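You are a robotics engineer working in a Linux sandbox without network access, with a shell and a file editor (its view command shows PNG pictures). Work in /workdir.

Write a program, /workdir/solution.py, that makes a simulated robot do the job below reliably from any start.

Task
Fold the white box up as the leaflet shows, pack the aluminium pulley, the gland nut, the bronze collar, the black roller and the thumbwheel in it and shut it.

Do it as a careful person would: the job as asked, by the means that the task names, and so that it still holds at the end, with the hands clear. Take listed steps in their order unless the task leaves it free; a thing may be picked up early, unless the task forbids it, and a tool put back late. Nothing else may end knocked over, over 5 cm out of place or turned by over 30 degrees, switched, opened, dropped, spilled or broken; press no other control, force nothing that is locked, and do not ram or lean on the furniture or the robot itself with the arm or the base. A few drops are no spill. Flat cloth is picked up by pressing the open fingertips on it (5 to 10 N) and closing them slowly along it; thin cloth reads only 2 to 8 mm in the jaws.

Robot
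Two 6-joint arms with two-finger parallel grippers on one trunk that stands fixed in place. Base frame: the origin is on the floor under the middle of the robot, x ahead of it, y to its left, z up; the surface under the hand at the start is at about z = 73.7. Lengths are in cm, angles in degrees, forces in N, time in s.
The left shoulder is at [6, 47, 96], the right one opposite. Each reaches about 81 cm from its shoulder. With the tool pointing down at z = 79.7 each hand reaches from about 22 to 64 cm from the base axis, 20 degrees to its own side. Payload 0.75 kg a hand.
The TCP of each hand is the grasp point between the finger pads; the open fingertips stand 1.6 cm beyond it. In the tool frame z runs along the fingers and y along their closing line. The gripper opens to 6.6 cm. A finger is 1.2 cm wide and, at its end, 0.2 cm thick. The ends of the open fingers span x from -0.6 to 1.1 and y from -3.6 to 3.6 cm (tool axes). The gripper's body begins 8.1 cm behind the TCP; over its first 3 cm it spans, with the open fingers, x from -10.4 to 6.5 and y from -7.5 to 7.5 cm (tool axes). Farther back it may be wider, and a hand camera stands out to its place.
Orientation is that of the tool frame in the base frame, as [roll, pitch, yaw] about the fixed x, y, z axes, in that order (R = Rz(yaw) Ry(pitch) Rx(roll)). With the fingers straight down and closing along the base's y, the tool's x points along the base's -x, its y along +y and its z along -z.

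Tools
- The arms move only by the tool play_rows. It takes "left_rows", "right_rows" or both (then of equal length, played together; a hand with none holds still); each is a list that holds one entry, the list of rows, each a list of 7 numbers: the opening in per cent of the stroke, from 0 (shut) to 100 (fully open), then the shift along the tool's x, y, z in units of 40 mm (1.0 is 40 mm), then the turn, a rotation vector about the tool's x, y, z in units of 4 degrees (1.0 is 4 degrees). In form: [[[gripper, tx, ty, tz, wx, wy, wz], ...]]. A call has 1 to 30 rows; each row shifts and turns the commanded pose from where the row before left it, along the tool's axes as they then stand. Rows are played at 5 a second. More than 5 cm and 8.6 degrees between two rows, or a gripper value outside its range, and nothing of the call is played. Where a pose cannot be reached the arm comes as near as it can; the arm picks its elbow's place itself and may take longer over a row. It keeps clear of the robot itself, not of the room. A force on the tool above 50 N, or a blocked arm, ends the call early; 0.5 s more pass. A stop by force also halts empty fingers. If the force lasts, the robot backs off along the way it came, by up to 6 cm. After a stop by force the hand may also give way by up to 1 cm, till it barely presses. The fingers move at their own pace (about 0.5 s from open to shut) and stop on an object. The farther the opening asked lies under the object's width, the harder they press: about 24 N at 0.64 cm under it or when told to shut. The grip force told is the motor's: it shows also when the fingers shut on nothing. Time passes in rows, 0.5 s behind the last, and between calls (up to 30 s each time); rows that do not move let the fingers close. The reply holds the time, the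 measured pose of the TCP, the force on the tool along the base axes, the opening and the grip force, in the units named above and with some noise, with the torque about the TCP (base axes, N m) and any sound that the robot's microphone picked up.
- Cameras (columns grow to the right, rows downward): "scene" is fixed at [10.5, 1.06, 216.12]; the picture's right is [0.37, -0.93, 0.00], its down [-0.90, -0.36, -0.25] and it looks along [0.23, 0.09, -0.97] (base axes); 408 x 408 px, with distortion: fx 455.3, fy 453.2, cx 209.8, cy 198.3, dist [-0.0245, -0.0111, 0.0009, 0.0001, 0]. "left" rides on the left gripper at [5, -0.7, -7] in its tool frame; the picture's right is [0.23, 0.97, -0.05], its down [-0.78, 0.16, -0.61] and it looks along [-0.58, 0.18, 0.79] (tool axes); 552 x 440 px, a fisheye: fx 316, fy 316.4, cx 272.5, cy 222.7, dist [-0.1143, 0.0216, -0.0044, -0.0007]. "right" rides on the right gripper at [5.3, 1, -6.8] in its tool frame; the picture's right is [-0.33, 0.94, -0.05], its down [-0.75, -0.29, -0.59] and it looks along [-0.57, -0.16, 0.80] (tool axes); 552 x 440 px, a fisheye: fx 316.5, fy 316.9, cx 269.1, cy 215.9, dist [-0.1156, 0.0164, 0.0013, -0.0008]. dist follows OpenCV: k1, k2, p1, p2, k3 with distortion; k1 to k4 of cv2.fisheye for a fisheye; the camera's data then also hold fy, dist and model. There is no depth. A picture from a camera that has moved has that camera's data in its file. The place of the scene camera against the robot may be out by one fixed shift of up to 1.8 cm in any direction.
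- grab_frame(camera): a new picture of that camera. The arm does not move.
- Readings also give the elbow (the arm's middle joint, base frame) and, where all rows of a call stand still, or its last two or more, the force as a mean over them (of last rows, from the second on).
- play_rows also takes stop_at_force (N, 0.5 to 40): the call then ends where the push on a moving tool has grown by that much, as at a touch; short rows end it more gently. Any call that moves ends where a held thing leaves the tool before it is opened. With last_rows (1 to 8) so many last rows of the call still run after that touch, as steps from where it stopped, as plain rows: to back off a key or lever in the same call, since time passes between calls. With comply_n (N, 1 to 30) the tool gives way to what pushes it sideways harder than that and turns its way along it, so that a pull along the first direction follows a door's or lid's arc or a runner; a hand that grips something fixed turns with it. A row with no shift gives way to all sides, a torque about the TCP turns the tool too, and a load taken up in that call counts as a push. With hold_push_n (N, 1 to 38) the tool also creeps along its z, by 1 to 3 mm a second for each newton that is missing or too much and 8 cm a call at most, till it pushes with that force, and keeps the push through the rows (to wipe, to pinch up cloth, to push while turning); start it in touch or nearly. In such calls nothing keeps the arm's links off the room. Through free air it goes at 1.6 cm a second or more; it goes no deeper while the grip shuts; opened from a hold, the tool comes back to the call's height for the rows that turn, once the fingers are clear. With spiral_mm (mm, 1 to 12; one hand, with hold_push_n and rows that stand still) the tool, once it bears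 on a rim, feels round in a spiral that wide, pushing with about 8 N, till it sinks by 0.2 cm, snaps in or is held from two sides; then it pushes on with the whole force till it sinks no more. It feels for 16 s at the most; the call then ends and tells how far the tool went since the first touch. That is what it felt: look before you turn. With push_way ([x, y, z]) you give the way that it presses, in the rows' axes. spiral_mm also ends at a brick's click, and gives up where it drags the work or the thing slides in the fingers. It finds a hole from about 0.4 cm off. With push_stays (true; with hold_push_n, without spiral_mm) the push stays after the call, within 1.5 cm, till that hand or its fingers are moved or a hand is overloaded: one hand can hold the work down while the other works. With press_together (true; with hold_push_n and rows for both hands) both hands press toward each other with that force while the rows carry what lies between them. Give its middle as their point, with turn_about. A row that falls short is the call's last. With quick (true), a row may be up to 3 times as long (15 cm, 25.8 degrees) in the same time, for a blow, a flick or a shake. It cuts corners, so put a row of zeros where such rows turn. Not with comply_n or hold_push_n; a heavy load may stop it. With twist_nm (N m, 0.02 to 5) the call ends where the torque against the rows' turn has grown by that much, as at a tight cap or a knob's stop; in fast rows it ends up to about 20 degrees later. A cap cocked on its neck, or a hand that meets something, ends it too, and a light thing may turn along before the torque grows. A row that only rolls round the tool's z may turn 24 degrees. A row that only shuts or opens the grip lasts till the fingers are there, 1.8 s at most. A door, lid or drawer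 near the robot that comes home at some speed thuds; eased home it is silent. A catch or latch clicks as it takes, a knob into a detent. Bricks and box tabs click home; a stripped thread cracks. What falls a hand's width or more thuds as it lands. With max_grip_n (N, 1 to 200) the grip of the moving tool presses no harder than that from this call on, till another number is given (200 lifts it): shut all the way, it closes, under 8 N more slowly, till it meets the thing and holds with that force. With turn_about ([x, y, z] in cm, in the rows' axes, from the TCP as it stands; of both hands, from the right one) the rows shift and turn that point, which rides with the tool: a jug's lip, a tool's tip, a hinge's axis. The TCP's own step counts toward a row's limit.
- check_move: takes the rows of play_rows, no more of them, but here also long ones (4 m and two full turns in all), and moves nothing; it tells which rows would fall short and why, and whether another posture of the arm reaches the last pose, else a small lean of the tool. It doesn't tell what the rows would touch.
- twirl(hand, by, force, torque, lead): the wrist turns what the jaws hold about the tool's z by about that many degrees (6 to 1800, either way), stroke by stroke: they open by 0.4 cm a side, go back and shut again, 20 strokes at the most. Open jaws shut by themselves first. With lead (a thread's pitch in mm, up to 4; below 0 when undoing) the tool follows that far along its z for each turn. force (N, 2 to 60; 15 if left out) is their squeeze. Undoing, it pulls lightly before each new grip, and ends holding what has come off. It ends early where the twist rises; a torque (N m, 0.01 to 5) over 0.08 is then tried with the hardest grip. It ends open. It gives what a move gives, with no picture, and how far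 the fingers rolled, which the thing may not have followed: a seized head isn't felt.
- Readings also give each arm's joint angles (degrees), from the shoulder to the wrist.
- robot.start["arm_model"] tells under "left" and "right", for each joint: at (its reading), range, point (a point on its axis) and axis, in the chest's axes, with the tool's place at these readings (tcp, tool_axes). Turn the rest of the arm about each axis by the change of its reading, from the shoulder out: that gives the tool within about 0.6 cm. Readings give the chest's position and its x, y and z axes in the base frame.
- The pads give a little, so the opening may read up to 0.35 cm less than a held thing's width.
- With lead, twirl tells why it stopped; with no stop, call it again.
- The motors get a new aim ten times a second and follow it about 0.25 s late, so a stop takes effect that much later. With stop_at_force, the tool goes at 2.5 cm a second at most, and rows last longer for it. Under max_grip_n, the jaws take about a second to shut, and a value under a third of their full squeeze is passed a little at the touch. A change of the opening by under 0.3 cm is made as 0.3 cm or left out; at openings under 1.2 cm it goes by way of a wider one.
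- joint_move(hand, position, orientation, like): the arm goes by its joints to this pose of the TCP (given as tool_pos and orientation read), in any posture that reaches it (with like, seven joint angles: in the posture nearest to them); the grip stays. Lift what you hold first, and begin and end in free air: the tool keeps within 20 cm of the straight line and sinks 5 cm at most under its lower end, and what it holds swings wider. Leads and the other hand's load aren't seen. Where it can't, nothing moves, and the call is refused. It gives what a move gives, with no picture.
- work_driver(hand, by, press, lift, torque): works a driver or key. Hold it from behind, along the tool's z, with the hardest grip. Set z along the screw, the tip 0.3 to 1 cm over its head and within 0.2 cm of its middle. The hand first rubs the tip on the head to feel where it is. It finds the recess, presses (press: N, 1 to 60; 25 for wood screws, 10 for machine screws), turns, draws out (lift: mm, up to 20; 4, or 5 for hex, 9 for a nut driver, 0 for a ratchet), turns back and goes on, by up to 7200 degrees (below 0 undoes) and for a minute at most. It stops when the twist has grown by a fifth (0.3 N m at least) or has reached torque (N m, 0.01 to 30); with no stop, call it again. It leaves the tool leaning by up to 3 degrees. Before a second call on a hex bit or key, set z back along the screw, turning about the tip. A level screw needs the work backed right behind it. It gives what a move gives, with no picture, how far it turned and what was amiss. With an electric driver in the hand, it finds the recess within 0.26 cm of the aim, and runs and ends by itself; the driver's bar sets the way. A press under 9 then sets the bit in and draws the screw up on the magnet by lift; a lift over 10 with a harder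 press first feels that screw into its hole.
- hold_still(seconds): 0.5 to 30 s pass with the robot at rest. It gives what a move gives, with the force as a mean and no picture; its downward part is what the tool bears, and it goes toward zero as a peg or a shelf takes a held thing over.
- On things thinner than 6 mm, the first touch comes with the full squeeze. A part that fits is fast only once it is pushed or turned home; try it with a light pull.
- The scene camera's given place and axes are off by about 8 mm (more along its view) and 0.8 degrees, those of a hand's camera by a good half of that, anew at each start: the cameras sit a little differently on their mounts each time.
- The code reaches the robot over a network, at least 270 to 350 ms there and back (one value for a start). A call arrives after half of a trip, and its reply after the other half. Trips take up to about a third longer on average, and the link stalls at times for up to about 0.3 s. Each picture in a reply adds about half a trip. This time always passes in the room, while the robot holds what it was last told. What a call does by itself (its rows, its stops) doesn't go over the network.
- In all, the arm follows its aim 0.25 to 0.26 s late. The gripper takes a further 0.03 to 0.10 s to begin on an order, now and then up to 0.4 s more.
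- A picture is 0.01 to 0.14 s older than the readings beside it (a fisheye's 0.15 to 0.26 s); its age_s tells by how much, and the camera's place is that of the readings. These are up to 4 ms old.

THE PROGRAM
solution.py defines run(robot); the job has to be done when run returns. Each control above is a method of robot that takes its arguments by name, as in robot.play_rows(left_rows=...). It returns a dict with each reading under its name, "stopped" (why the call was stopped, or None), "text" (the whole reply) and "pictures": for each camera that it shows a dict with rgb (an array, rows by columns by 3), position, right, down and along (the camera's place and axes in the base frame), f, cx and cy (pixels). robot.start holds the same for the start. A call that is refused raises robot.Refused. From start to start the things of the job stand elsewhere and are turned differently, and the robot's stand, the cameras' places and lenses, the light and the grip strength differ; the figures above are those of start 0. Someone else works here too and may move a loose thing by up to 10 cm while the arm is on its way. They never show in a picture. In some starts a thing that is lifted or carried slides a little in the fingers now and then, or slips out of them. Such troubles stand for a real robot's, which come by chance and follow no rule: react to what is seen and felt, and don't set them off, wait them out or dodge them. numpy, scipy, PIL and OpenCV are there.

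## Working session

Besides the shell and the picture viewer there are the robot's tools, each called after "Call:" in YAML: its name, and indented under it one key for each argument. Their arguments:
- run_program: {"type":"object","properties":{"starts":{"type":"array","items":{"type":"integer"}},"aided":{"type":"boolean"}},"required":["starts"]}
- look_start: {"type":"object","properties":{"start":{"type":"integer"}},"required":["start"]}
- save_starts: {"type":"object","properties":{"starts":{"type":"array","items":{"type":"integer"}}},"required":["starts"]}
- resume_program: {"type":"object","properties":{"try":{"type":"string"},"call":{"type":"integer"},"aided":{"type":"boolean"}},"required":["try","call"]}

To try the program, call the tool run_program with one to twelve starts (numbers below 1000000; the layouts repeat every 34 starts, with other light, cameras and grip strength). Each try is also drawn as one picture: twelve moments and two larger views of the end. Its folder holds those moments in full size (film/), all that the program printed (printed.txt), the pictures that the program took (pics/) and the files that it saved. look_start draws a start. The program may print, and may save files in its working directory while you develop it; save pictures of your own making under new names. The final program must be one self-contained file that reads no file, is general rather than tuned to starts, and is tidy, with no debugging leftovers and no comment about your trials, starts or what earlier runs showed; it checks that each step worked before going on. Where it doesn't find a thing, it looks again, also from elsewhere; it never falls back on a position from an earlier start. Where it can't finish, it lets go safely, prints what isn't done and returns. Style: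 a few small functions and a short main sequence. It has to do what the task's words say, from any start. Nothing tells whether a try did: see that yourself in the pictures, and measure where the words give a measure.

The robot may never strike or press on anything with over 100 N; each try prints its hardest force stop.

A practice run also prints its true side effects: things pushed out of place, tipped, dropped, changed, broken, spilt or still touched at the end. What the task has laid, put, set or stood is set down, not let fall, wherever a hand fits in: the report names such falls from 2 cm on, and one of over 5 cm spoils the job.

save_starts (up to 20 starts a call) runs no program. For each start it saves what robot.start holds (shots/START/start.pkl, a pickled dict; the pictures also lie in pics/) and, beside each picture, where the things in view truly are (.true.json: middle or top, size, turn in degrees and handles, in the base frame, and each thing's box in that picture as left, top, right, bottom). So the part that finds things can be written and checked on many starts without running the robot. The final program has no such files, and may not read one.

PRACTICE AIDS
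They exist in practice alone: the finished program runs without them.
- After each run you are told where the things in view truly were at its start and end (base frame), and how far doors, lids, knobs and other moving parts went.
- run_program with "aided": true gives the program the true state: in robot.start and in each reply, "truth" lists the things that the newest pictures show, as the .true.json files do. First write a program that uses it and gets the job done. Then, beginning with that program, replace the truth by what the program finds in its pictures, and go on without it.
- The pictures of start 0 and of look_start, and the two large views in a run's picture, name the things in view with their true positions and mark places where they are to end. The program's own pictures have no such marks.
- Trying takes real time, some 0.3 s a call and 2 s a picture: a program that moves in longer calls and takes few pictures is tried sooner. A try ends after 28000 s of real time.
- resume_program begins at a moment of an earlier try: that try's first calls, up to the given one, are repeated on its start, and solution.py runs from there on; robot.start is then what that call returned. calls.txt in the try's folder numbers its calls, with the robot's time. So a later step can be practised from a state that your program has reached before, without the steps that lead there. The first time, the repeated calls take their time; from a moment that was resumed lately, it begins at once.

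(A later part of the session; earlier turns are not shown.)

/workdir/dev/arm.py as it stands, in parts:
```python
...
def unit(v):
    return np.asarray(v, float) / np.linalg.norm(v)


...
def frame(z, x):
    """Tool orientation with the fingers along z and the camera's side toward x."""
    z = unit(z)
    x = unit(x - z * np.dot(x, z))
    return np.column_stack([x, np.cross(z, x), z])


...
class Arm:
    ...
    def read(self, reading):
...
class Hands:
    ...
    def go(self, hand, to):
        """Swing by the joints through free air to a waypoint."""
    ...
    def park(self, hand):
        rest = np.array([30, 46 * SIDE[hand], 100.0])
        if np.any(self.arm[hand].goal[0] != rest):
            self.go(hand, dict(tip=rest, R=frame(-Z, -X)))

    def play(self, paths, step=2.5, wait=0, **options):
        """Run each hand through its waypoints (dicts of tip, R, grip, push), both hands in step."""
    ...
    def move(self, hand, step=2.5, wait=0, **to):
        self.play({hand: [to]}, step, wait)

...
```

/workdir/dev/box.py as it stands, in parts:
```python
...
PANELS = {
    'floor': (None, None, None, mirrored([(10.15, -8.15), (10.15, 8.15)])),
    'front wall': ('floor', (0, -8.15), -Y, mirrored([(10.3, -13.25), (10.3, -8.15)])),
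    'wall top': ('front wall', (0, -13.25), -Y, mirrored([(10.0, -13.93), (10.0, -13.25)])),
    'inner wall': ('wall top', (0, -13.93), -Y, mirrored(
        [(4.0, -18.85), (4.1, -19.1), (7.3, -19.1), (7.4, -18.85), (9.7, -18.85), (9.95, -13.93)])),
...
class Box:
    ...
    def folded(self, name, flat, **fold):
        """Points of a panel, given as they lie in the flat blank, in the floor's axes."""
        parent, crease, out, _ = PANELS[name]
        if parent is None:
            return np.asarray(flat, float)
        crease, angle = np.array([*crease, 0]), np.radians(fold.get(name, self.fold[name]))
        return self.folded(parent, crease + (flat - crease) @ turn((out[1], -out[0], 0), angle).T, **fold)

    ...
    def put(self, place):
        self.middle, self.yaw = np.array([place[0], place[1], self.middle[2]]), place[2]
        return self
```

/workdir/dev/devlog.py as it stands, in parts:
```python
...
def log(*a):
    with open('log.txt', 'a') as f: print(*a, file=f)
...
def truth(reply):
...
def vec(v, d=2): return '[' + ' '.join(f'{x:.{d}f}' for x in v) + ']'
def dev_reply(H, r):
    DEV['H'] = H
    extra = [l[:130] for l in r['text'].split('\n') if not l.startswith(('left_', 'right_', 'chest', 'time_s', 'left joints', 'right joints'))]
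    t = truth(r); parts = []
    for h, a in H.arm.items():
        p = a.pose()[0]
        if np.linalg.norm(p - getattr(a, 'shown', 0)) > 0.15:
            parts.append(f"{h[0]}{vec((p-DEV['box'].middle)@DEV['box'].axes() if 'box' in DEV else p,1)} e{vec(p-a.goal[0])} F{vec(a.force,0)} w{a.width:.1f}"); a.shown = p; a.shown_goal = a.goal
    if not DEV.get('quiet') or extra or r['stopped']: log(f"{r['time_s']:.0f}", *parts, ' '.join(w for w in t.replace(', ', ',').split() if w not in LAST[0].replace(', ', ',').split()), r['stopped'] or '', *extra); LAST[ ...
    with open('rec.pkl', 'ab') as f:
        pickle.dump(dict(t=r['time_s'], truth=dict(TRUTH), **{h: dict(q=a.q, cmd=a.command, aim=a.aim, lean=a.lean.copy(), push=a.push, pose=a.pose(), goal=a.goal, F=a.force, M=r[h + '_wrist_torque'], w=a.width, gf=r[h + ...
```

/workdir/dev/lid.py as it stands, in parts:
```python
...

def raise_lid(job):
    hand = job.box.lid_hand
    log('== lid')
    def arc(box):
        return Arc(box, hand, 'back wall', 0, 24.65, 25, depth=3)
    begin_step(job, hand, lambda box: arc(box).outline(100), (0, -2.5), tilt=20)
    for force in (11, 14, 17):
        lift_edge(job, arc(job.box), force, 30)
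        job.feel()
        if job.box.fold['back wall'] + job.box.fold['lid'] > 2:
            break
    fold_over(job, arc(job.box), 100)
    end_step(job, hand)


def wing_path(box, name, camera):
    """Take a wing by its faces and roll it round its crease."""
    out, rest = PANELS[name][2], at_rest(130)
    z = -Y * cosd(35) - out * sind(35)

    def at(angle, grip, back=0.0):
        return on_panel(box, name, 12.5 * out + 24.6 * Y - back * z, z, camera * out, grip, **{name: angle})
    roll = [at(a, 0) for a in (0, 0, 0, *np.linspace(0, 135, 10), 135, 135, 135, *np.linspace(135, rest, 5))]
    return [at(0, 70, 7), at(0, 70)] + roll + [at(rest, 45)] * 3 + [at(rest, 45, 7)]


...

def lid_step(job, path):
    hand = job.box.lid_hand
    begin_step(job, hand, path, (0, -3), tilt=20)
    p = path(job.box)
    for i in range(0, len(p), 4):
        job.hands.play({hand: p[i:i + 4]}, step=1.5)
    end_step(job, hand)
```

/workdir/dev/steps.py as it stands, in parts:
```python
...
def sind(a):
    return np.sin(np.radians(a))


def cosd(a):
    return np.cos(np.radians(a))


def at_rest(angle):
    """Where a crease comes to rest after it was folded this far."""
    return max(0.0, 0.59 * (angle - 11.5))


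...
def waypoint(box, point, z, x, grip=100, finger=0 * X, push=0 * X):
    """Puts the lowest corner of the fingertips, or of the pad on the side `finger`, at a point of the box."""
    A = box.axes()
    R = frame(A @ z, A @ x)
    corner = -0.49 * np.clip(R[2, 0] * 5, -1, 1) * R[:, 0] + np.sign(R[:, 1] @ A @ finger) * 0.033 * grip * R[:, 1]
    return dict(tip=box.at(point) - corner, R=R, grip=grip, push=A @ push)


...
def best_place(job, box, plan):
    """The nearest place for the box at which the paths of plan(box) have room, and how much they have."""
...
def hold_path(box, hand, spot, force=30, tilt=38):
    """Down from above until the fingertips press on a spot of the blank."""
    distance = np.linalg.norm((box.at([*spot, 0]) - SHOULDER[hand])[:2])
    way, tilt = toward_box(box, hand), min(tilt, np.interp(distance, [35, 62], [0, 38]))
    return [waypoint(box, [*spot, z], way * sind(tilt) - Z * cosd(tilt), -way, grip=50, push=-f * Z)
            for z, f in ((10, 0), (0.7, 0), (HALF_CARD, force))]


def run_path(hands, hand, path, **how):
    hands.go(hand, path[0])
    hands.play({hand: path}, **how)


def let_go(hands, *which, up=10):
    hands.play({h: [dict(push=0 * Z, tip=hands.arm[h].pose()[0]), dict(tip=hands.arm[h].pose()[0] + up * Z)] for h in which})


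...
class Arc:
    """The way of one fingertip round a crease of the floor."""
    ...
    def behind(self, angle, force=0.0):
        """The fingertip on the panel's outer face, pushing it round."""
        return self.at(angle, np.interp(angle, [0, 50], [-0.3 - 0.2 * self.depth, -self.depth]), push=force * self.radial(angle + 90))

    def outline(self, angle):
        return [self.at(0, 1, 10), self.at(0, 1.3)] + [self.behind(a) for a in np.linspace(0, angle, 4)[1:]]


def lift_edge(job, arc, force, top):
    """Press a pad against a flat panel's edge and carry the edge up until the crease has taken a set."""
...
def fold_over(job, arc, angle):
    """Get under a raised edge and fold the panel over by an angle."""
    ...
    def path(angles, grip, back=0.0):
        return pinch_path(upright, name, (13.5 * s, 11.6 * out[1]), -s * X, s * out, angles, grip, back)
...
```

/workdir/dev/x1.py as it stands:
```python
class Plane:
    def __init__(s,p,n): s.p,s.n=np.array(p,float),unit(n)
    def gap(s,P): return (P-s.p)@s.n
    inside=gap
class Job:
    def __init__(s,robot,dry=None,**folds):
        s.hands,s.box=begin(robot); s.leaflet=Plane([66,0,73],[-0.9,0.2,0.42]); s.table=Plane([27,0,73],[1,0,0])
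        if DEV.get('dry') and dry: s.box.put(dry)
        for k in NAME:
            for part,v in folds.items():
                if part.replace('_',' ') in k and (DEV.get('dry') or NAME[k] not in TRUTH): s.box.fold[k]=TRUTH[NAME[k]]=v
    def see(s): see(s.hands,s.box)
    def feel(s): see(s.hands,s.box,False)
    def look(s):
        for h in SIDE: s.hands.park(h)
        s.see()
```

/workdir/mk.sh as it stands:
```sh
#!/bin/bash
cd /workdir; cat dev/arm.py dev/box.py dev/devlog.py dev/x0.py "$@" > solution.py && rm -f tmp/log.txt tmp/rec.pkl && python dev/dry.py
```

```bash
cd /workdir && cat dev/dry.py dev/cam.py dev/flat.py; cat show.sh last.sh; ls runs; tail -5 runs/029_start10/calls.txt; ls runs/029_start10 runs/029_start10/pics | head -60
```

```text
import runpy,pickle,numpy as np,os,sys
from scipy.spatial.transform import Rotation as Rot
G=runpy.run_path('/workdir/solution.py'); globals().update({k:G[k] for k in('chain','solve_joints','TIP','rotmat')})
class Dry:
    class Refused(Exception): pass
    def __init__(s):
        s.start=pickle.load(open('/workdir/shots/10/start.pkl','rb')); s.q={h:np.radians(np.delete(s.start[h+'_joint angles'],2)) for h in('left','right')}; s.t=0; s.rows=0
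    def rep(s):
        r=dict(s.start); r['time_s']=s.t
        for h,q in s.q.items():
            if 'H' in G['DEV'] and s.rows: q=G['DEV']['H'].arm[h].aim
            p,R=chain(h,q)[2:]; r[h+'_tool_pos']=p-R@TIP; r[h+'_orientation']=Rot.from_matrix(R).as_euler('xyz',degrees=True); r[h+'_joint angles']=np.degrees(np.insert(q,2,0))
        return r
    def joint_move(s,hand,position,orientation,like):
        R=Rot.from_euler('xyz',orientation,degrees=True).as_matrix(); s.q[hand]=solve_joints(hand,position+R@TIP,R); return s.rep()
    def play_rows(s,**k):
        for h in s.q:
            for row in k.get(h+'_rows',[[]])[0]:
                p,R=chain(h,s.q[h])[2:]; R1=R@rotmat(np.radians(row[4:])*4); q=solve_joints(h,p-R@TIP+R@row[1:4]*4+R1@TIP,R1)
                if np.abs(q-s.q[h]).max()>0.5: print('jump',s.t,h,np.degrees(s.q[h]).round(),np.degrees(q).round())
                s.q[h]=q
        s.t+=1; s.rows=1; r=s.rep(); s.rows=0; return r
    def grab_frame(s,camera): return s.start
    def check_move(s,**k): return s.rep()
    def hold_still(s,seconds): return s.rep()
G['TRUTH'].update({k:10 for k in G['SHORT'].values()},box=(43.3,2.2,73.2,0,0)); G['DEV']['dry']=1; os.chdir('/workdir/tmp'); d=Dry(); G['run'](d); print('ok',d.t)
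class Cam:
    """Pinhole or fisheye camera; R holds its right, down and along axes as columns."""
    def __init__(s,pic):
        s.rgb=pic['rgb']; s.p=np.array(pic['position'],float)
        u,_,vt=np.linalg.svd(np.column_stack([pic['right'],pic['down'],pic['along']])); s.R=u@vt
        s.f=np.array([pic['f'],pic.get('fy',pic['f'])]); s.c=np.array([pic['cx'],pic['cy']]); s.k=np.array(pic.get('dist',np.zeros(5)),float); s.fish=pic.get('model')=='fisheye'
    def pix(s,X):
        if s.fish:
            r=np.hypot(X[...,0],X[...,1])+1e-12; t=np.minimum(np.arctan2(r,X[...,2]),1.5); t2=t*t; k=s.k
            return X[...,:2]*(t*(1+t2*(k[0]+t2*(k[1]+t2*(k[2]+t2*k[3]))))/r)[...,None]*s.f+s.c
        z=np.maximum(X[...,2],1e-3); x=X[...,0]/z; y=X[...,1]/z; r2=np.minimum(x*x+y*y,1.5); k=s.k; g=1+r2*(k[0]+r2*(k[1]+r2*k[4]))
        return np.stack([x*g+2*k[2]*x*y+k[3]*(r2+2*x*x),y*g+k[2]*(r2+2*y*y)+2*k[3]*x*y],-1)*s.f+s.c
    def project(s,P): return s.pix((np.asarray(P,float)-s.p)@s.R)
    def dirs(s,uv):
        uv=np.asarray(uv,float).reshape(-1,1,2); K=np.array([[s.f[0],0,s.c[0]],[0,s.f[1],s.c[1]],[0,0,1]])
        xy=(cv2.fisheye.undistortPoints(uv,K,s.k[:4]) if s.fish else cv2.undistortPoints(uv,K,s.k))[:,0]
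        d=np.c_[xy,np.ones(len(xy))]; return d/np.linalg.norm(d,axis=1)[:,None]
    def hit(s,uv,z):
        d=s.dirs(uv)@s.R.T; return s.p+d*((z-s.p[2])/d[:,2])[:,None]
    def sample(s,P,img=None):
        uv=s.project(P).astype(np.float32); return cv2.remap(s.rgb if img is None else img,uv[...,0],uv[...,1],cv2.INTER_LINEAR)
from scipy.optimize import least_squares
HALF=[(0,-18.85),(4.0,-18.85),(4.1,-19.1),(7.3,-19.1),(7.4,-18.85),(9.7,-18.85),(9.95,-13.93),None,(10.35,-13.7),(14.1,-13.7),(15.1,-11.9),(15.1,-7.83),None,(15.27,-7.83),(15.27,7.83),None,(15.1,7.83),(15.1,11.8),(14.1,13.55),(10.35,13.55),None,(9.9,13.8),(11.5,14.6),(13,16.2),(14.1,18.3),(14.1,26.3),(9.7,27.8),None,(9.2,28.58),(8.2,32.8),(0,32.8)]
SLOT=[(3.85,-7.75),(3.85,-7.3),(7.55,-7.3),(7.55,-7.75),(3.85,-7.75)]
def outline(step=0.4):
    P=[];N=[];I=[];k=0
    for poly in (HALF,SLOT):
        for a,b in zip(poly,poly[1:]):
            if a is None or b is None: continue
            a=np.array(a);b=np.array(b);L=np.linalg.norm(b-a);d=(b-a)/L;k+=1
            if L<0.4: continue
            n=max(1,int(L/step))
            for t in (np.arange(n)+.5)/n:
                for sx in(1,-1):
                    p=a+(b-a)*t; P.append([p[0]*sx,p[1],0.15]); N.append([d[1]*sx,-d[0],0]); I.append((k,t,*a,*b))
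    return np.array(P),np.array(N),np.array(I)
def edge_matches(cam,P,N,reach):
    uv=cam.project(P); T=np.cross(N,[0,0,1]); t=cam.project(P+T*0.05)-uv; t/=np.linalg.norm(t,axis=1)[:,None]; n=np.c_[t[:,1],-t[:,0]]
    n*=np.sign(np.sum(n*(cam.project(P+N*0.05)-uv),1))[:,None]
    s=np.arange(-reach-4,reach+4.1,0.5); S=(uv[:,None]+n[:,None]*s[None,:,None]).astype(np.float32)
    img=cv2.GaussianBlur(cam.rgb.astype(np.float32),(0,0),0.7)
    C=cv2.remap(img,S[...,0],S[...,1],cv2.INTER_LINEAR,borderValue=(np.nan,)*3)
    B=C[...,2]; g=B[:,7:-9]-B[:,9:-7]
    ins=C[:,4:-12]; out=C[:,11:-5]
    chroma=lambda c:np.log((c[...,2]+3)/(c[...,0]*.5+c[...,1]*.5+3))
    ok=(chroma(ins)-chroma(out)>0.08)&(ins[...,2]>50)&(chroma(ins)>-0.3)
    g=np.nan_to_num(g); sc=g*ok/(np.nan_to_num(ins[...,2])+30); j=sc.argmax(1); i=np.arange(len(j)); jj=np.clip(j,1,g.shape[1]-2)
    a,b,c=g[i,jj-1],g[i,jj],g[i,jj+1]; good=(sc[i,j]>0.03)&(b>=a)&(b>=c)&(j==jj)&(((P-cam.p)@cam.R)[:,2]>1)
    off=s[8:-8][jj]+0.25*(a-c)/np.minimum(a-2*b+c,-1e-6)
    return good,uv+n*off[:,None],n
def fit_cam(cam,P,N,reaches=(30,20,12,6,3,3)):
    p0,R0=cam.p.copy(),cam.R.copy(); x=np.zeros(6)
    for reach in reaches:
        good,m,n=edge_matches(cam,P,N,reach); m=m[good];n=n[good];Q=P[good]
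        def res(x):
            cam.p=p0+x[:3]; cam.R=Rot.from_rotvec(x[3:]).as_matrix()@R0
            r=np.sum((cam.project(Q)-m)*n,1); c=reach/6
            return np.r_[np.sign(r)*np.sqrt(np.log1p((r/c)**2)),x[:3]/1.5,x[3:]/0.08]
        o=least_squares(res,x,x_scale=[1,1,1,.05,.05,.05]); x=o.x; res(x)
    r=np.sum((cam.project(Q)-m)*n,1)
    return x,(np.abs(r)<1).sum(),len(r),np.median(np.abs(r)),np.sqrt(np.diag(np.linalg.inv(o.jac.T@o.jac)))
#!/bin/bash
# show.sh START FROM_PATTERN
sed -n "/${2:-.}/,\$p" $(/workdir/last.sh $1)/log.txt | grep -v ' 2[67]\.[0-9]\] e' | cut -c1-190
#!/bin/bash
# newest run folder of a start
ls -d /workdir/runs/*_start$1 | tail -1
002_start1
004_start0
005_start0
005_start10
005_start2
006_start10
007_start10
008_start10
009_start10
010_start10
011_start10
012_start10
013_start10
014_start10
015_start10
016_start10
017_start10
018_start10
019_start10
020_start10
021_start10
022_start10
023_start10
024_start10
025_start10
026_start10
027_start10
028_start10
029_start10
185 414.9 s play_rows
186 417.1 s joint_move
187 420.3 s play_rows
188 422.5 s joint_move
189 422.8 s grab_frame
runs/029_start10:
calls.txt
film
film.png
log.txt
pics
printed.txt
rec.pkl
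solution.py

runs/029_start10/pics:
194_scene.json
194_scene.png
197_scene.json
197_scene.png
231_scene.json
231_scene.png
```

View /workdir/start0/pics/000_scene.png

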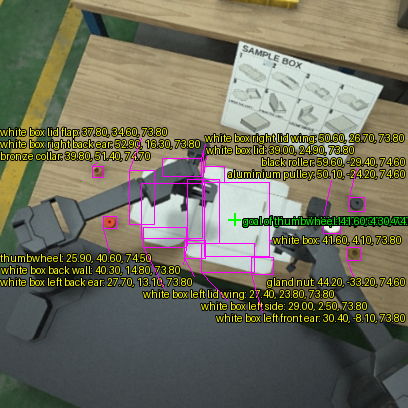

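```bash
cd /workdir && ls runs/029_start10/film; cat shots/10/pics/000_scene.true.json | head -c 5000
```

```text
00_133s.png
01_153s.png
02_172s.png
03_194s.png
04_223s.png
05_255s.png
06_285s.png
07_317s.png
08_345s.png
09_372s.png
10_413s.png
11_423s.png
{"time_s": 0.0, "things": [{"name": "white box", "centre": [43.3, 2.2, 73.2], "size": [20.3, 16.3, 0.3], "yaw": 0.0, "tilt": 0, "foot_top_z": [73.1, 73.4], "box": [178, 162, 236, 229]}, {"name": "aluminium pulley", "centre": [31.8, 33.6, 74.0], "size": [5.0, 5.0, 1.8], "yaw": -11.0, "tilt": 0, "foot_top_z": [73.1, 74.9], "box": [93, 230, 110, 246]}, {"name": "white box inside", "top": [43.3, 2.4, 73.4], "size": [17.6, 12.6], "yaw": 0.0}, {"name": "gland nut", "centre": [35.7, -20.8, 74.0], "size": [3.4, 3.9, 1.8], "yaw": 179.0, "tilt": 0, "foot_top_z": [73.1, 74.9], "box": [278, 209, 292, 222]}, {"name": "bronze collar", "centre": [32.6, 43.3, 74.1], "size": [3.8, 3.8, 2.0], "yaw": -45.0, "tilt": 0, "foot_top_z": [73.1, 75.1]}, {"name": "black roller", "centre": [51.7, -25.6, 74.0], "size": [4.2, 4.2, 1.8], "yaw": 5.0, "tilt": 0, "foot_top_z": [73.1, 74.9], "box": [289, 157, 303, 168]}, {"name": "thumbwheel", "centre": [51.8, -33.1, 73.9], "size": [3.6, 3.6, 1.7], "yaw": -58.0, "tilt": 0, "foot_top_z": [73.1, 74.8], "box": [313, 156, 326, 169]}, {"name": "white box left front ear", "centre": [30.5, -8.5, 73.2], "handles": [[31.5, -10.7, 73.2]], "moves": "turns", "axis": [-1.0, 0.01, 0.0], "pivot": [30.5, -5.5, 73.2], "now": -0.0, "shut_open": [90.0, 0.0], "box": [234, 227, 255, 244]}, {"name": "white box wall top", "centre": [43.2, -11.4, 73.2], "moves": "turns", "axis": [-1.0, 0.01, 0.0], "pivot": [43.2, -11.1, 73.2], "now": -0.0, "shut_open": [90.0, 0.0], "box": [248, 163, 255, 225]}, {"name": "white box inner wall",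 "centre": [43.2, -14.2, 73.2], "handles": [[43.2, -16.0, 73.2]], "moves": "turns", "axis": [-1.0, 0.01, 0.0], "pivot": [43.2, -11.7, 73.2], "now": -0.0, "shut_open": [90.0, 0.0], "box": [250, 163, 271, 225]}, {"name": "white box front wall", "centre": [43.2, -8.5, 73.2], "moves": "turns", "axis": [-1.0, 0.01, 0.0], "pivot": [43.3, -6.0, 73.2], "now": -0.0, "shut_open": [90.0, 0.0], "box": [231, 161, 253, 228]}, {"name": "white box left side", "centre": [30.6, 2.3, 73.2], "moves": "turns", "axis": [0.01, 1.0, 0.0], "pivot": [33.2, 2.3, 73.2], "now": 0.0, "shut_open": [90.0, 0.0], "box": [181, 227, 236, 246]}, {"name": "white box left back ear", "centre": [30.7, 13.0, 73.2], "handles": [[31.7, 15.2, 73.2]], "moves": "turns", "axis": [1.0, -0.01, 0.0], "pivot": [30.6, 10.1, 73.2], "now": 0.0, "shut_open": [90.0, 0.0], "box": [162, 230, 182, 246]}, {"name": "white box left lid wing", "centre": [31.8, 23.5, 73.2], "handles": [[30.3, 24.7, 73.2]], "moves": "turns", "axis": [0.01, 1.0, 0.0], "pivot": [33.7, 23.2, 73.2], "now": 0.0, "shut_open": [90.0, 0.0], "box": [114, 229, 161, 244]}, {"name": "white box back wall", "centre": [43.4, 12.9, 73.2], "moves": "turns", "axis": [1.0, -0.01, 0.0], "pivot": [43.4, 10.4, 73.2], "now": -0.0, "shut_open": [90.0, 0.0], "box": [162, 165, 181, 230]}, {"name": "white box lid", "centre": [43.4, 23.1, 73.2], "moves": "turns", "axis": [1.0, -0.01, 0.0], "pivot": [43.4, 15.5, 73.2], "now": 0.0, "shut_open": [90.0, 0.0], "box": [111, 167, 163, 231]}]}
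```

View /workdir/runs/029_start10/film.png

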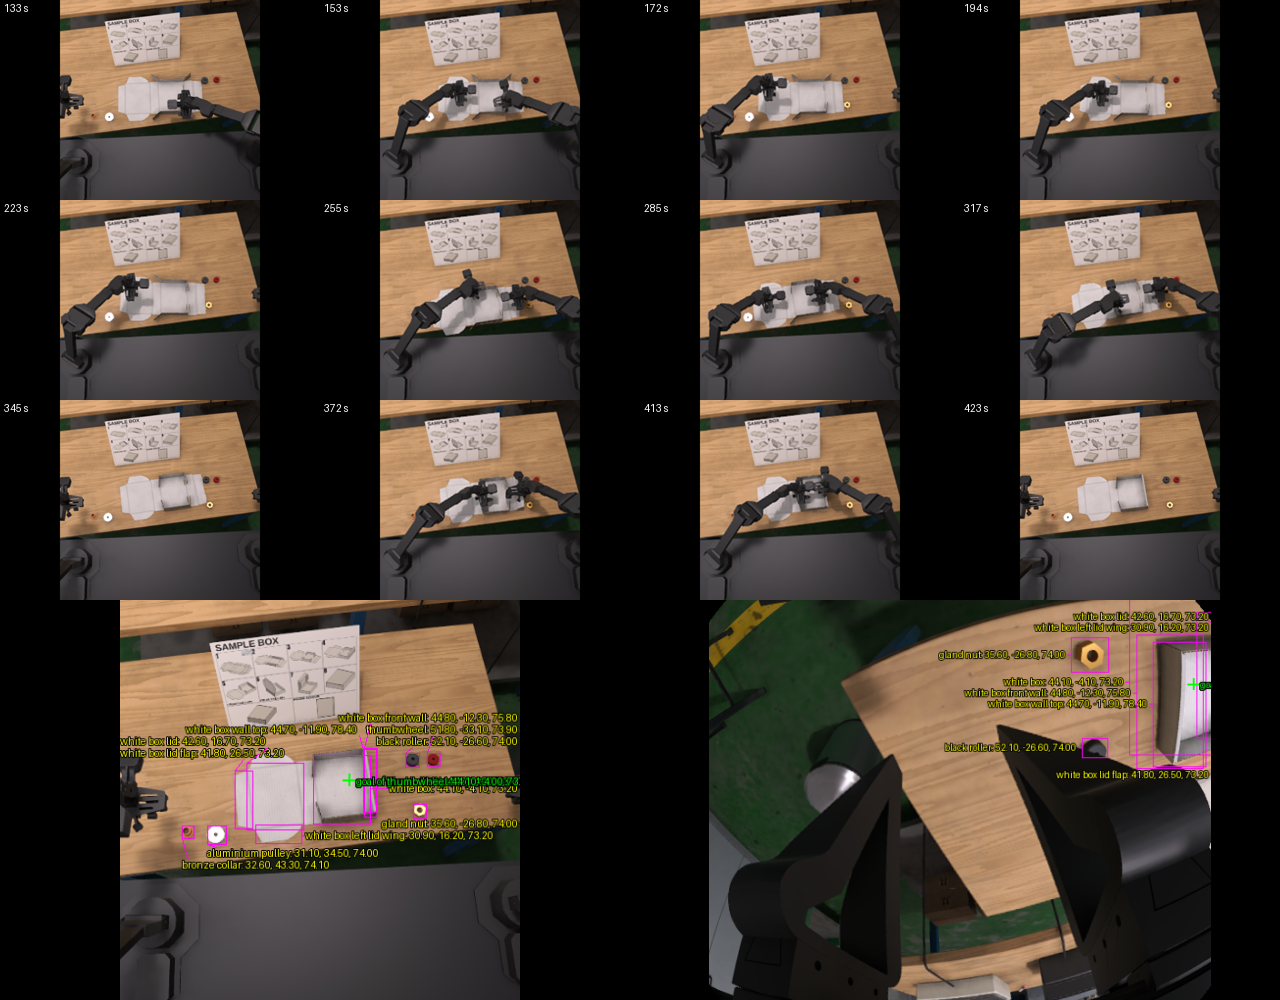

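```bash
cd /workdir && python - <<'E'
import re
s=open('dev/lid.py').read()
a=s.index('def raise_lid'); b=s.index('def wing_path')
s=s[:a]+'''def wall_pose(box, z=2.0, grip=0, force=0):
    return dict(waypoint(box, [0, -7.8, z], -Z, -X, push=-force * Z), grip=grip)


def take_wall(job):
    box = job.box
    run_path(job.hands, box.front_hand, [wall_pose(box, 12, 60), wall_pose(box, grip=60), wall_pose(box)], wait=4)


def carry(job, path):
    """Slide the box by its front wall to where the lid hand has room for path(box), and go to the path's start."""
    hands, box = job.hands, job.box
    place, room = best_place(job, box, lambda b: {b.lid_hand: path(b), b.front_hand: [wall_pose(b)]})
    log('   place', vec(place * [1, 1, 57.3], 1), f'room {room:.1f}')
    hands.play({box.front_hand: [wall_pose(box.put(p), force=3) for p in np.linspace(box.place(), place, 6)]}, step=1)
    job.see()
    hands.go(box.lid_hand, path(box)[0])


def raise_lid(job):
    hand = job.box.lid_hand
    log('== lid')
    def arc(box):
        return Arc(box, hand, 'back wall', 0, 24.65, 25, depth=3)
    carry(job, lambda box: arc(box).outline(100))
    for force in (11, 14, 17):
        lift_edge(job, arc(job.box), force, 30)
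        job.feel()
        if job.box.fold['back wall'] + job.box.fold['lid'] > 2:
            break
    fold_over(job, arc(job.box), 95)
    job.hands.park(hand)
    job.see()


'''+s[b:]
a=s.index('def lid_step')
s=s[:a]+'''def lid_step(job, path):
    hand = job.box.lid_hand
    carry(job, path)
    p = path(job.box)
    for i in range(0, len(p), 3):
        job.hands.play({hand: p[i:i + 3]}, step=1.5)
    job.hands.park(hand)
    job.see()
'''
open('dev/lid.py','w').write(s)
s=open('dev/devlog.py').read()
s=s.replace("    t = truth(r); parts = []","    extra += [f'{k}={r[k]}' for k in r if k not in ('text','truth','stopped','pictures','time_s','arm_model') and not k.startswith(('left_', 'right_', 'chest'))]\n    t = truth(r); parts = []")
open('dev/devlog.py','w').write(s)
E
cat > dev/e18.py <<'E'
def main(robot):
    job=Job(robot,(44.1,-4.1,0.075),side=88,_ear=80,front_wall=90,wall_top=90,inner_wall=90)
    take_wall(job)
    raise_lid(job)
    for name in ('far wing','near wing'):
        log('==',name)
        lid_step(job,lambda b:wing_path(b,name,-1))
    log('== flap')
    lid_step(job,flap_path)
    job.hands.move('right',grip=60,wait=3); let_go(job.hands,'right'); job.look()
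E
./mk.sh dev/steps.py dev/lid.py dev/x1.py dev/e18.py; grep -E 'place|==' tmp/log.txt
```

```text
ok 45
== lid
   place [43.0 -3.0 5.8] room 1.4
== far wing
   place [40.9 -2.6 13.5] room 2.2
== near wing
   place [43.7 -2.6 5.7] room 2.2
== flap
   place [42.1 -0.9 7.3] room 2.2
```

Call:
resume_program:
  try: "029_start10"
  call: 188
  aided: true

```text
start 10: the program ran to its end; ended at 491 s after 39 calls; force stops 0; side effects: sample box front is still touched; sample box inner is still touched; picture: runs/030_start10/film.png
truly, at the start (base frame, cm): white box middle [43.3, 2.2, 73.2], turned 0.0 degrees; aluminium pulley middle [31.8, 33.6, 74.0], turned -11.0 degrees; white box inside top [43.3, 2.4, 73.4], turned 0.0 degrees; gland nut middle [35.7, -20.8, 74.0], turned 179.0 degrees; bronze collar middle [32.6, 43.3, 74.1], turned -45.0 degrees; black roller middle [51.7, -25.6, 74.0], turned 5.0 degrees; thumbwheel middle [51.8, -33.1, 73.9], turned -58.0 degrees; white box left front ear middle [30.5, -8.5, 73.2], turned to -0.0 degrees (shut 90.0, open 0.0); white box wall top middle [43.2, -11.4, 73.2], turned to -0.0 degrees (shut 90.0, open 0.0); white box inner wall middle [43.2, -14.2, 73.2], turned to -0.0 degrees (shut 90.0, open 0.0); white box front wall middle [43.2, -8.5, 73.2], turned to -0.0 degrees (shut 90.0, open 0.0); white box left side middle [30.6, 2.3, 73.2], turned to 0.0 degrees (shut 90.0, open 0.0); white box left back ear middle [30.7, 13.0, 73.2], turned to 0.0 degrees (shut 90.0, open 0.0); white box left lid wing middle [31.8, 23.5, 73.2], turned to 0.0 degrees (shut 90.0, open 0.0); white box back wall middle [43.4, 12.9, 73.2], turned to -0.0 degrees (shut 90.0, open 0.0); white box lid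 middle [43.4, 23.1, 73.2], turned to 0.0 degrees (shut 90.0, open 0.0)
truly, at the end (base frame, cm): white box middle [41.6, -1.5, 73.3], turned 13.0 degrees; aluminium pulley middle [31.1, 34.5, 74.0], turned -16.0 degrees; white box inside top [41.5, -1.4, 73.4], turned 13.0 degrees; gland nut middle [35.6, -26.8, 74.0], turned -163.0 degrees; bronze collar middle [32.6, 43.3, 74.1], turned -45.0 degrees; black roller middle [52.1, -26.6, 74.0], turned 1.0 degrees; thumbwheel middle [51.8, -33.1, 73.9], turned -58.0 degrees; white box inner wall middle [43.3, -8.9, 75.9], turned to 99.1 degrees (shut 90.0, open 0.0); white box front wall middle [43.5, -9.5, 75.8], turned to 89.6 degrees (shut 90.0, open 0.0); white box wall top middle [43.4, -9.2, 78.4], turned to 81.3 degrees (shut 90.0, open 0.0); white box right front ear middle [50.4, -7.5, 75.8], turned to 89.6 degrees (shut 90.0, open 0.0); white box left front ear middle [36.4, -10.9, 75.8], turned to 89.6 degrees (shut 90.0, open 0.0); white box right side middle [51.4, 0.8, 75.8], turned to 90.0 degrees (shut 90.0, open 0.0); white box left side middle [31.7, -3.9, 75.8], turned to 90.1 degrees (shut 90.0, open 0.0); white box right back ear middle [46.8, 8.3, 75.8], turned to 79.4 degrees (shut 90.0, open 0.0); white box left back ear middle [32.5, 4.8, 75.8], turned to 79.6 degrees (shut 90.0, open 0.0)
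truly, parts that move: white box left front ear turns from 90 (shut) to 0 (open) degrees: -0 at the start, -0 to 98.4 on the way, 89.6 at the end; white box wall top turns from 90 (shut) to 0 (open) degrees: -0 at the start, -0 to 98.4 on the way, 81.3 at the end; white box inner wall turns from 90 (shut) to 0 (open) degrees: -0 at the start, -0 to 104.3 on the way, 99.1 at the end; white box front wall turns from 90 (shut) to 0 (open) degrees: -0 at the start, -0 to 91 on the way, 89.6 at the end; white box left side turns from 90 (shut) to 0 (open) degrees: 0 at the start, 0 to 90.6 on the way, 90.1 at the end; white box left back ear turns from 90 (shut) to 0 (open) degrees: 0 at the start, 0 to 79.9 on the way, 79.6 at the end; white box left lid wing turns from 90 (shut) to 0 (open) degrees: 0 at the start, 0 to 0.1 on the way, 0.1 at the end; white box back wall turns from 90 (shut) to 0 (open) degrees: -0 at the start, -0 to 0.1 on the way, -0 at the end
```

```bash
cd /workdir && ./show.sh 10 | tail -60
```

```text
424 l[30.4 46.1 100.1] e[0.36 0.07 0.13] F[7 1 4] w3.3 r[30.2 -45.8 100.3] e[-0.00 -0.01 -0.00] F[7 2 3] w4.0 Fl=0 Lw=0 Lid=0 Lfe=90 T=80 F=90 box=(44.1,-4.1,73.2,4.3,0) 
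425 r[30.3 -46.0 100.1] e[0.27 0.04 0.14] F[8 0 3] w4.0  
431 r[-0.1 -7.8 2.0] e[-0.12 -0.02 -0.04] F[-6 -6 4] w0.8 T=81 box=(44.1,-4.0,73.2,4.0,0) Ls=90  right joints allow a turn about the tool's z of=[130.0, -210.0]
== lid
   place [43.0 -3.0 5.8] room 1.4
433 r[0.0 -7.9 2.0] e[0.03 -0.05 -0.05] F[-6 -6 4] w0.8 box=(43.2,-2.9,73.2,5.0,0)  right joints allow a turn about the tool's z of=[130.0, -210.0]
  seen Lfe=90 T=81 F=90 box=(43.3, -2.8, 73.2, 5.1, 0) Ls=90 Rs=90 Rfe=90 Lbe=79 Rbe=79 I=99
435 l[-0.0 31.1 11.7] e[-0.05 0.28 0.30] F[-8 3 2] w3.3 box=(43.3,-2.8,73.2,5.0,0) 
438 l[0.3 30.2 1.3] e[0.26 0.37 0.04] F[-8 16 9] w6.6 r[-0.5 -7.5 1.9] e[-0.36 0.40 -0.06] F[-1 -10 4] w0.8 box=(42.8,-2.5,73.2,5.6,0)  left joints allow a turn about the tool's z of=[150.0,
442 l[0.0 30.2 8.1] e[0.00 -0.05 0.02] F[1 -2 4] w6.6 r[0.0 -7.8 1.9] e[-0.22 0.53 -0.07] F[2 3 3] w0.8 Fl=1 Lid=5 box=(42.8,-2.3,73.3,6.1,0)  left joints allow a turn about the tool's z of=
444 l[0.1 28.9 1.7] e[0.11 0.07 0.06] F[-7 4 4] w6.6 box=(42.9,-2.4,73.3,6.2,0)  left joints allow a turn about the tool's z of=[150.0, -190.0]
446 l[0.2 26.7 9.6] e[0.20 0.14 0.12] F[0 2 -6] w6.6 r[0.1 -8.2 2.0] e[-0.09 0.34 -0.05] F[-4 -7 4] w0.8 Lid=18 box=(43.0,-2.6,73.2,5.9,0)  left joints allow a turn about the tool's z of=[17
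   round 21 1.4 lag -0.02
448 l[0.2 21.9 15.9] e[0.16 0.05 0.16] F[0 3 -6] w6.6 Fl=3 Lid=35 box=(43.0,-2.6,73.4,6.0,1)  left joints allow a turn about the tool's z of=[190.0, -150.0] right joints allow a turn about t
   round 41 1.3 lag -0.07
450 l[0.0 15.8 20.3] e[0.02 0.06 0.04] F[-9 8 -2] w6.6 Lid=56 box=(43.0,-2.5,73.6,6.1,3)  left joints allow a turn about the tool's z of=[200.0, -140.0] right joints allow a turn about the t
   round 61 0.9 lag 0.02
452 l[-0.0 8.5 22.9] e[-0.03 -0.15 0.18] F[-8 10 -3] w6.6 box=(43.0,-2.5,73.3,5.7,1) Lbe=80  left joints allow a turn about the tool's z of=[210.0, -130.0] right joints allow a turn about th
   round 81 1.0 lag -0.18
454 l[-0.1 3.2 23.1] e[-0.06 -0.07 0.09] F[-10 13 -4] w6.6 box=(43.0,-2.5,73.3,5.5,1)  left joints allow a turn about the tool's z of=[220.0, -120.0] right joints allow a turn about the tool
   round 95 0.1 lag -0.05
457 l[-0.0 23.1 24.5] e[-0.01 0.02 0.00] F[0 0 -5] w6.6 box=(43.0,-2.5,73.3,5.5,0)  left joints allow a turn about the tool's z of=[200.0, -150.0] right joints allow a turn about the tool's 
  seen Fl=3 Lid=56 Lfe=90 T=81 F=90 box=(43.0, -2.5, 73.3, 5.5, 0) Ls=90 Rs=90 Rfe=90 Lbe=80 Rbe=79 I=99
== far wing
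   place [41.3 -2.0 14.6] room 2.2
  seen Fl=3 Lid=56 Lfe=90 T=81 F=90 box=(41.5, -1.9, 73.3, 13.7, 0) Ls=90 Rs=90 Rfe=90 Lbe=80 Rbe=79 I=99
464 l[16.7 23.0 14.7] e[0.11 0.25 0.59] F[-19 4 0] w6.6 Rw=0 
466 l[12.6 19.6 9.4] e[0.08 -0.02 0.04] F[17 -5 -4] w0.0   left joints allow a turn about the tool's z of=[180.0, -160.0]
468   left joints allow a turn about the tool's z of=[180.0, -160.0]
470 l[11.7 17.9 10.6] e[0.05 -0.08 0.05] F[19 -9 -3] w0.0 box=(41.5,-1.9,73.3,13.9,0)  left joints allow a turn about the tool's z of=[150.0, -190.0]
473 l[9.7 17.2 11.0] e[0.03 -0.04 0.05] F[13 -9 -3] w0.0   left joints allow a turn about the tool's z of=[130.0, -210.0]
476 l[7.7 18.0 10.5] e[-0.02 0.01 -0.01] F[9 -7 -3] w0.0 Lid=23  left joints allow a turn about the tool's z of=[120.0, -220.0]
477   left joints allow a turn about the tool's z of=[120.0, -220.0]
479 l[9.1 17.3 11.1] e[0.03 -0.04 0.12] F[-9 6 1] w0.0 box=(41.4,-1.8,73.3,14.0,0)  left joints allow a turn about the tool's z of=[130.0, -220.0]
482 l[10.7 17.4 11.0] e[0.01 -0.02 0.11] F[-14 7 0] w3.0   left joints allow a turn about the tool's z of=[140.0, -200.0]
484 l[11.9 17.4 17.9] e[-0.08 -0.11 0.12] F[-16 8 -2] w3.0   left joints allow a turn about the tool's z of=[140.0, -200.0]
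  seen Fl=3 Lid=23 Lfe=90 T=81 F=90 box=(41.4, -1.8, 73.3, 13.8, 0) Ls=90 Rs=90 Rfe=90 Lbe=80 Rbe=79 I=99
== near wing
   place [41.4 -1.8 13.8] room -25.0
489 r[0.1 -7.7 1.9] e[0.06 0.08 -0.07] F[-1 -2 3] w0.8 box=(41.6,-1.6,73.3,13.4,0)  right joints allow a turn about the tool's z of=[140.0, -210.0]
  seen Fl=3 Lid=23 Lfe=90 T=81 F=90 box=(41.6, -1.6, 73.3, 13.4, 0) Ls=90 Rs=90 Rfe=90 Lbe=80 Rbe=79 I=99
Traceback (most recent call last):
  File "solution.py", line 340, in run
    try: main(robot)
         ~~~~^^^^^^^
  File "solution.py", line 745, in main
    lid_step(job,lambda b:wing_path(b,name,-1))
    ~~~~~~~~^^^^^^^^^^^^^^^^^^^^^^^^^^^^^^^^^^^
  File "solution.py", line 717, in lid_step
    carry(job, path)
    ~~~~~^^^^^^^^^^^
  File "solution.py", line 662, in carry
    hands.go(box.lid_hand, path(box)[0])
    ~~~~~~~~^^^^^^^^^^^^^^^^^^^^^^^^^^^^
  File "solution.py", line 177, in go
    raise Stuck(f'the {hand} arm finds no way to {np.round(tip, 1)}')
<run_path>.Stuck: the left arm finds no way to [19.6 23.4 80.7]
```

```bash
cd /workdir && sed -i "s/and not k.startswith(('left_', 'right_', 'chest'))\]/and not k.startswith(('left', 'right', 'chest'))]/" dev/devlog.py && cat > dev/lid.py <<'E'


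def on_panel(box, name, point, z, x, grip, **fold):
    """A waypoint given in the flat blank's axes that rides on a panel."""
    p, z, x = box.at(box.folded(name, np.array(point) + np.array([0 * X, z, x]), **fold))
    return dict(tip=p, R=frame(z - p, x - p), grip=grip, push=0 * Z)


def tray_hold(box, force=30):
    return [to | dict(grip=100) for to in hold_path(box, box.front_hand, (0, -2.5), force, tilt=20)]


def carry(job, path):
    """Slide the held tray to where the lid hand has room for path(box), and go to the path's start."""
    hands, box = job.hands, job.box
    place, room = best_place(job, box, lambda b: {b.lid_hand: path(b), b.front_hand: tray_hold(b)[-1:]})
    log('   place', vec(place * [1, 1, 57.3], 1), f'room {room:.1f}')
    if np.any(place != box.place()):
        hands.play({box.front_hand: [tray_hold(box.put(p), 8)[-1] for p in np.linspace(box.place(), place, 6)]
                    + tray_hold(box)[-1:]}, step=1)
        job.see()
    hands.go(box.lid_hand, path(box)[0])


def flap_pose(box, wall, lid, flap, grip=0, back=0.0, inside=0.0):
    return on_panel(box, 'flap', [0, 30.4 + back, inside], -Y, -X, grip, **{'back wall': wall, 'lid': lid, 'flap': flap})


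def slowly(job, hand, p, n=3):
    for i in range(0, len(p), n):
        job.hands.play({hand: p[i:i + n]}, step=1.5)


def raise_lid(job):
    box, hand = job.box, job.box.lid_hand
    log('== lid')
    def arc(box):
        return Arc(box, hand, 'lid', 0, 19.54, 25, depth=2.4)
    carry(job, lambda box: arc(box).outline(65) + [flap_pose(box, 92, 0, 0)])
    lid = arc(box)
    lid.moment = 8
    lift_edge(job, lid, 9, 35)
    job.hands.play({hand: [lid.at(2, 1.3)] + [lid.behind(a) for a in np.linspace(2, 65, 9)]
                    + [flap_pose(box, 0, 65, 0, g, inside=0.031 * g) for g in (100, 80, 60, 40, 20, 0, 0, 0)]})
    up = []
    for b in np.linspace(0, 94, 9):
        to = flap_pose(box, b, 65 * (1 - b / 94), 0)
        up.append(to | dict(push=-6 * to['R'][:, 2]))
    slowly(job, hand, up, 1)
    job.see()


def wing_path(box, name, camera=-1):
    """Take a wing by its faces and roll it round its crease."""
    out, rest = PANELS[name][2], at_rest(130)
    z = -Y * cosd(35) - out * sind(35)

    def at(angle, grip, back=0.0):
        return on_panel(box, name, 12.5 * out + 24.6 * Y - back * z, z, camera * out, grip, **{name: angle})
    roll = [at(a, 0) for a in (0, 0, 0, *np.linspace(0, 135, 10), 135, 135, 135, *np.linspace(135, rest, 5))]
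    return [at(0, 100, 7), at(0, 100)] + roll + [at(rest, 45)] * 3 + [at(rest, 45, 7)]


def flatten_path(box, name, camera, width):
    """Slide the open jaws over a half-folded edge of the lid and squeeze it nearly flat."""
    _, crease, out, _ = PANELS[name]
    z = unit(-out - Y)
    end = np.array([*crease, 0]) - 4.6 * out - 0.8 * np.abs(out[0]) * Y

    def at(back, opening, behind):
        return on_panel(box, 'lid', end + back * out + (opening / 2 - behind) * Z, z, camera, opening / 0.066)
    return [at(11, 4, 1), at(8, 4, 1), at(3, 4, 1), at(0.8, 3.4, 0.5), at(0, 2, 0.2)] + [at(0, width, 0.15)] * 6 + [
        at(0, 3, 0.3), at(1.5, 6.4, 1), at(9, 6.4, 1)]


def lid_step(job, path):
    hand = job.box.lid_hand
    carry(job, path)
    slowly(job, hand, path(job.box))
    job.hands.park(hand)
    job.see()
E
cat > dev/e18.py <<'E'
def main(robot):
    job=Job(robot,(44.1,-4.1,0.075),side=88,_ear=80,front_wall=90,wall_top=90,inner_wall=90); box=job.box
    run_path(job.hands,'right',tray_hold(box)); job.see()
    raise_lid(job)
    slowly(job,'left',[flap_pose(box,b,0,0) for b in (80,65,50)]+[flap_pose(box,50,0,0,100)]*3+[flap_pose(box,50,0,0,100,5)],1)
    job.hands.park('left'); job.see()
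    let_go(job.hands,'right'); job.look()
E
./mk.sh dev/steps.py dev/lid.py dev/x1.py dev/e18.py; grep -E 'place|==' tmp/log.txt
```

```text
ok 22
== lid
   place [40.7 -0.2 7.2] room 2.2
```

Call:
resume_program:
  try: "029_start10"
  call: 188
  aided: true

```text
start 10: the program ran to its end; ended at 481 s after 34 calls; force stops 0; side effects: none; picture: runs/031_start10/film.png
truly, at the start (base frame, cm): white box middle [43.3, 2.2, 73.2], turned 0.0 degrees; aluminium pulley middle [31.8, 33.6, 74.0], turned -11.0 degrees; white box inside top [43.3, 2.4, 73.4], turned 0.0 degrees; gland nut middle [35.7, -20.8, 74.0], turned 179.0 degrees; bronze collar middle [32.6, 43.3, 74.1], turned -45.0 degrees; black roller middle [51.7, -25.6, 74.0], turned 5.0 degrees; thumbwheel middle [51.8, -33.1, 73.9], turned -58.0 degrees; white box left front ear middle [30.5, -8.5, 73.2], turned to -0.0 degrees (shut 90.0, open 0.0); white box wall top middle [43.2, -11.4, 73.2], turned to -0.0 degrees (shut 90.0, open 0.0); white box inner wall middle [43.2, -14.2, 73.2], turned to -0.0 degrees (shut 90.0, open 0.0); white box front wall middle [43.2, -8.5, 73.2], turned to -0.0 degrees (shut 90.0, open 0.0); white box left side middle [30.6, 2.3, 73.2], turned to 0.0 degrees (shut 90.0, open 0.0); white box left back ear middle [30.7, 13.0, 73.2], turned to 0.0 degrees (shut 90.0, open 0.0); white box left lid wing middle [31.8, 23.5, 73.2], turned to 0.0 degrees (shut 90.0, open 0.0); white box back wall middle [43.4, 12.9, 73.2], turned to -0.0 degrees (shut 90.0, open 0.0); white box lid middle [43.4, 23.1, 73.2], turned to 0.0 degrees (shut 90.0, open 0.0)
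truly, at the end (base frame, cm): white box middle [40.8, 0.2, 73.2], turned 7.0 degrees; aluminium pulley middle [31.1, 34.5, 74.0], turned -16.0 degrees; white box inside top [40.8, 0.4, 73.4], turned 7.0 degrees; gland nut middle [35.6, -26.8, 74.0], turned -163.0 degrees; bronze collar middle [32.6, 43.3, 74.1], turned -45.0 degrees; black roller middle [52.1, -26.6, 74.0], turned 1.0 degrees; thumbwheel middle [51.8, -33.1, 73.9], turned -58.0 degrees; white box lid flap middle [38.0, 24.6, 88.5], turned to -1.2 degrees (shut 90.0, open 0.0); white box lid middle [38.8, 17.9, 81.4], turned to 17.3 degrees (shut 90.0, open 0.0); white box left lid wing middle [27.2, 16.8, 81.6], turned to 0.1 degrees (shut 90.0, open 0.0); white box right lid wing middle [50.4, 19.5, 81.6], turned to 0.1 degrees (shut 90.0, open 0.0)
truly, parts that move: white box left front ear turns from 90 (shut) to 0 (open) degrees: -0 at the start, -0 to 89.6 on the way, 89.6 at the end; white box wall top turns from 90 (shut) to 0 (open) degrees: -0 at the start, -0 to 80.4 on the way, 80.4 at the end; white box inner wall turns from 90 (shut) to 0 (open) degrees: -0 at the start, -0 to 98.7 on the way, 98.7 at the end; white box front wall turns from 90 (shut) to 0 (open) degrees: -0 at the start, -0 to 89.5 on the way, 89.5 at the end; white box left side turns from 90 (shut) to 0 (open) degrees: 0 at the start, 0 to 90.6 on the way, 89.5 at the end; white box left back ear turns from 90 (shut) to 0 (open) degrees: 0 at the start, 0 to 88.6 on the way, 84.1 at the end; white box left lid wing turns from 90 (shut) to 0 (open) degrees: 0 at the start, 0 to 0.1 on the way, 0.1 at the end; white box back wall turns from 90 (shut) to 0 (open) degrees: -0 at the start, -0 to 75.9 on the way, 29.7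 at the end
```

```bash
cd /workdir && ./show.sh 10 '== lid' | tail -60
```

```text
== lid
   place [40.8 -0.2 7.4] room 2.2
436 r[0.5 -2.5 0.3] e[0.58 -0.36 0.02] F[-5 -8 24] w6.6 box=(41.6,-0.5,73.2,5.9,0) 
  seen Lfe=90 T=80 F=90 box=(41.6, -0.5, 73.2, 5.9, 0) Ls=91 Rs=90 Rfe=80 Lbe=79 Rbe=79 I=99
438 l[0.5 30.9 12.0] e[0.47 0.15 0.56] F[2 0 3] w3.3 box=(41.6,-0.5,73.2,6.1,0) 
441 l[0.3 29.9 1.3] e[0.24 0.16 0.04] F[-4 12 7] w6.6 r[-0.3 -1.8 0.3] e[0.42 -0.16 0.00] F[-1 -10 24] w6.6 box=(41.4,-0.3,73.2,6.1,0) 
445 l[0.1 30.2 7.6] e[0.10 0.03 -0.01] F[1 -1 4] w6.6 Fl=1 box=(41.4,-0.3,73.2,6.2,0) 
451 l[0.1 20.5 15.5] e[0.07 -0.04 -0.02] F[5 -4 1] w0.2 Fl=2 Lid=50 box=(41.6,-1.8,73.2,6.3,0) Ls=90 Lbe=80 
452 l[0.1 20.6 15.5] e[0.08 0.14 -0.04] F[3 -3 -4] w0.2 Fl=3 Lid=48 box=(41.4,-0.4,73.2,6.3,0) 
453 l[0.1 19.4 17.1] e[0.10 0.01 0.07] F[-9 5 -5] w0.2 Lid=37 box=(41.4,-0.5,73.2,6.4,0) Rs=89 Lbe=84 
454 l[0.1 18.0 18.3] e[0.08 -0.03 -0.08] F[-8 4 -8] w0.2 Lid=30 B=39 
456 l[-0.0 16.5 19.3] e[-0.03 -0.03 -0.26] F[-9 6 -10] w0.2 r[-0.3 -2.0 0.4] e[0.24 -0.06 0.06] F[-1 -1 24] w6.6 Lid=25 box=(41.3,-0.2,73.3,6.6,0) B=47 
457 l[-0.0 14.8 20.2] e[-0.02 0.04 -0.34] F[-10 8 -10] w0.2 Fl=2 Lid=24 box=(41.3,-0.2,73.4,6.6,1) B=52 
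458 l[0.0 13.0 21.0] e[0.02 0.13 -0.42] F[-11 11 -12] w0.2 Fl=1 Lid=23 box=(41.3,-0.2,73.5,6.6,2) B=58 
459 l[0.1 11.0 21.4] e[0.04 0.21 -0.48] F[-12 13 -12] w0.2 r[-0.3 -1.9 0.5] e[0.24 0.00 0.22] F[-1 -2 26] w6.6 Fl=0 Lid=22 B=64 
461 l[0.1 9.0 21.7] e[0.11 0.28 -0.52] F[-14 16 -13] w0.2 Fl=-2 Lid=21 B=70 
462 l[0.2 6.9 21.7] e[0.17 0.30 -0.46] F[-17 21 -13] w0.2 Fl=-3 Lid=20 box=(41.3,-0.2,73.6,6.6,2) B=76 
  seen Fl=-3 Lid=20 Lfe=90 T=80 F=90 box=(41.3, -0.2, 73.6, 6.6, 2) Ls=90 Rs=89 Rfe=80 Lbe=89 Rbe=79 I=99 B=76
464 l[0.2 12.2 20.8] e[0.20 0.16 -1.15] F[14 -14 -7] w0.2 r[-0.3 -2.0 0.4] e[0.21 -0.03 0.04] F[-1 -1 23] w6.6 Fl=-2 Lid=18 box=(41.2,-0.2,73.2,6.8,0) Lbe=88 B=65 
466 l[-0.2 17.4 19.2] e[-0.16 -0.18 -0.98] F[12 -11 -9] w0.2 r[-0.5 -1.8 0.3] e[-0.05 0.14 0.02] F[0 -0 22] w6.6 Lid=15 box=(41.0,-0.0,73.2,7.1,0) Lbe=87 B=54 
467 l[-0.4 22.0 16.5] e[-0.36 -0.48 -0.59] F[4 -6 -3] w0.2 r[-0.6 -1.6 0.4] e[-0.19 0.31 0.04] F[-2 -1 22] w6.6 Lid=12 box=(40.8,0.2,73.2,7.0,0) Lbe=86 B=42 
469 Fl=-1 Lid=17 Lbe=84 B=30 
470  
471  
473 l[0.2 25.6 20.9] e[0.17 -0.07 -0.01] F[0 -0 -6] w6.6 Rbe=84 
  seen Fl=-1 Lid=17 Lfe=90 T=80 F=90 box=(40.8, 0.2, 73.2, 7.0, 0) Ls=90 Rs=89 Rfe=80 Lbe=84 Rbe=84 I=99 B=30
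478 r[-0.2 -2.0 10.3] e[0.03 0.11 0.01] F[1 -0 -6] w6.6 box=(40.8,0.2,73.2,6.8,0) 
  seen Fl=-1 Lid=17 Lfe=90 T=80 F=90 box=(40.8, 0.2, 73.2, 7.0, 0) Ls=90 Rs=89 Rfe=80 Lbe=84 Rbe=84 I=99 B=30
```

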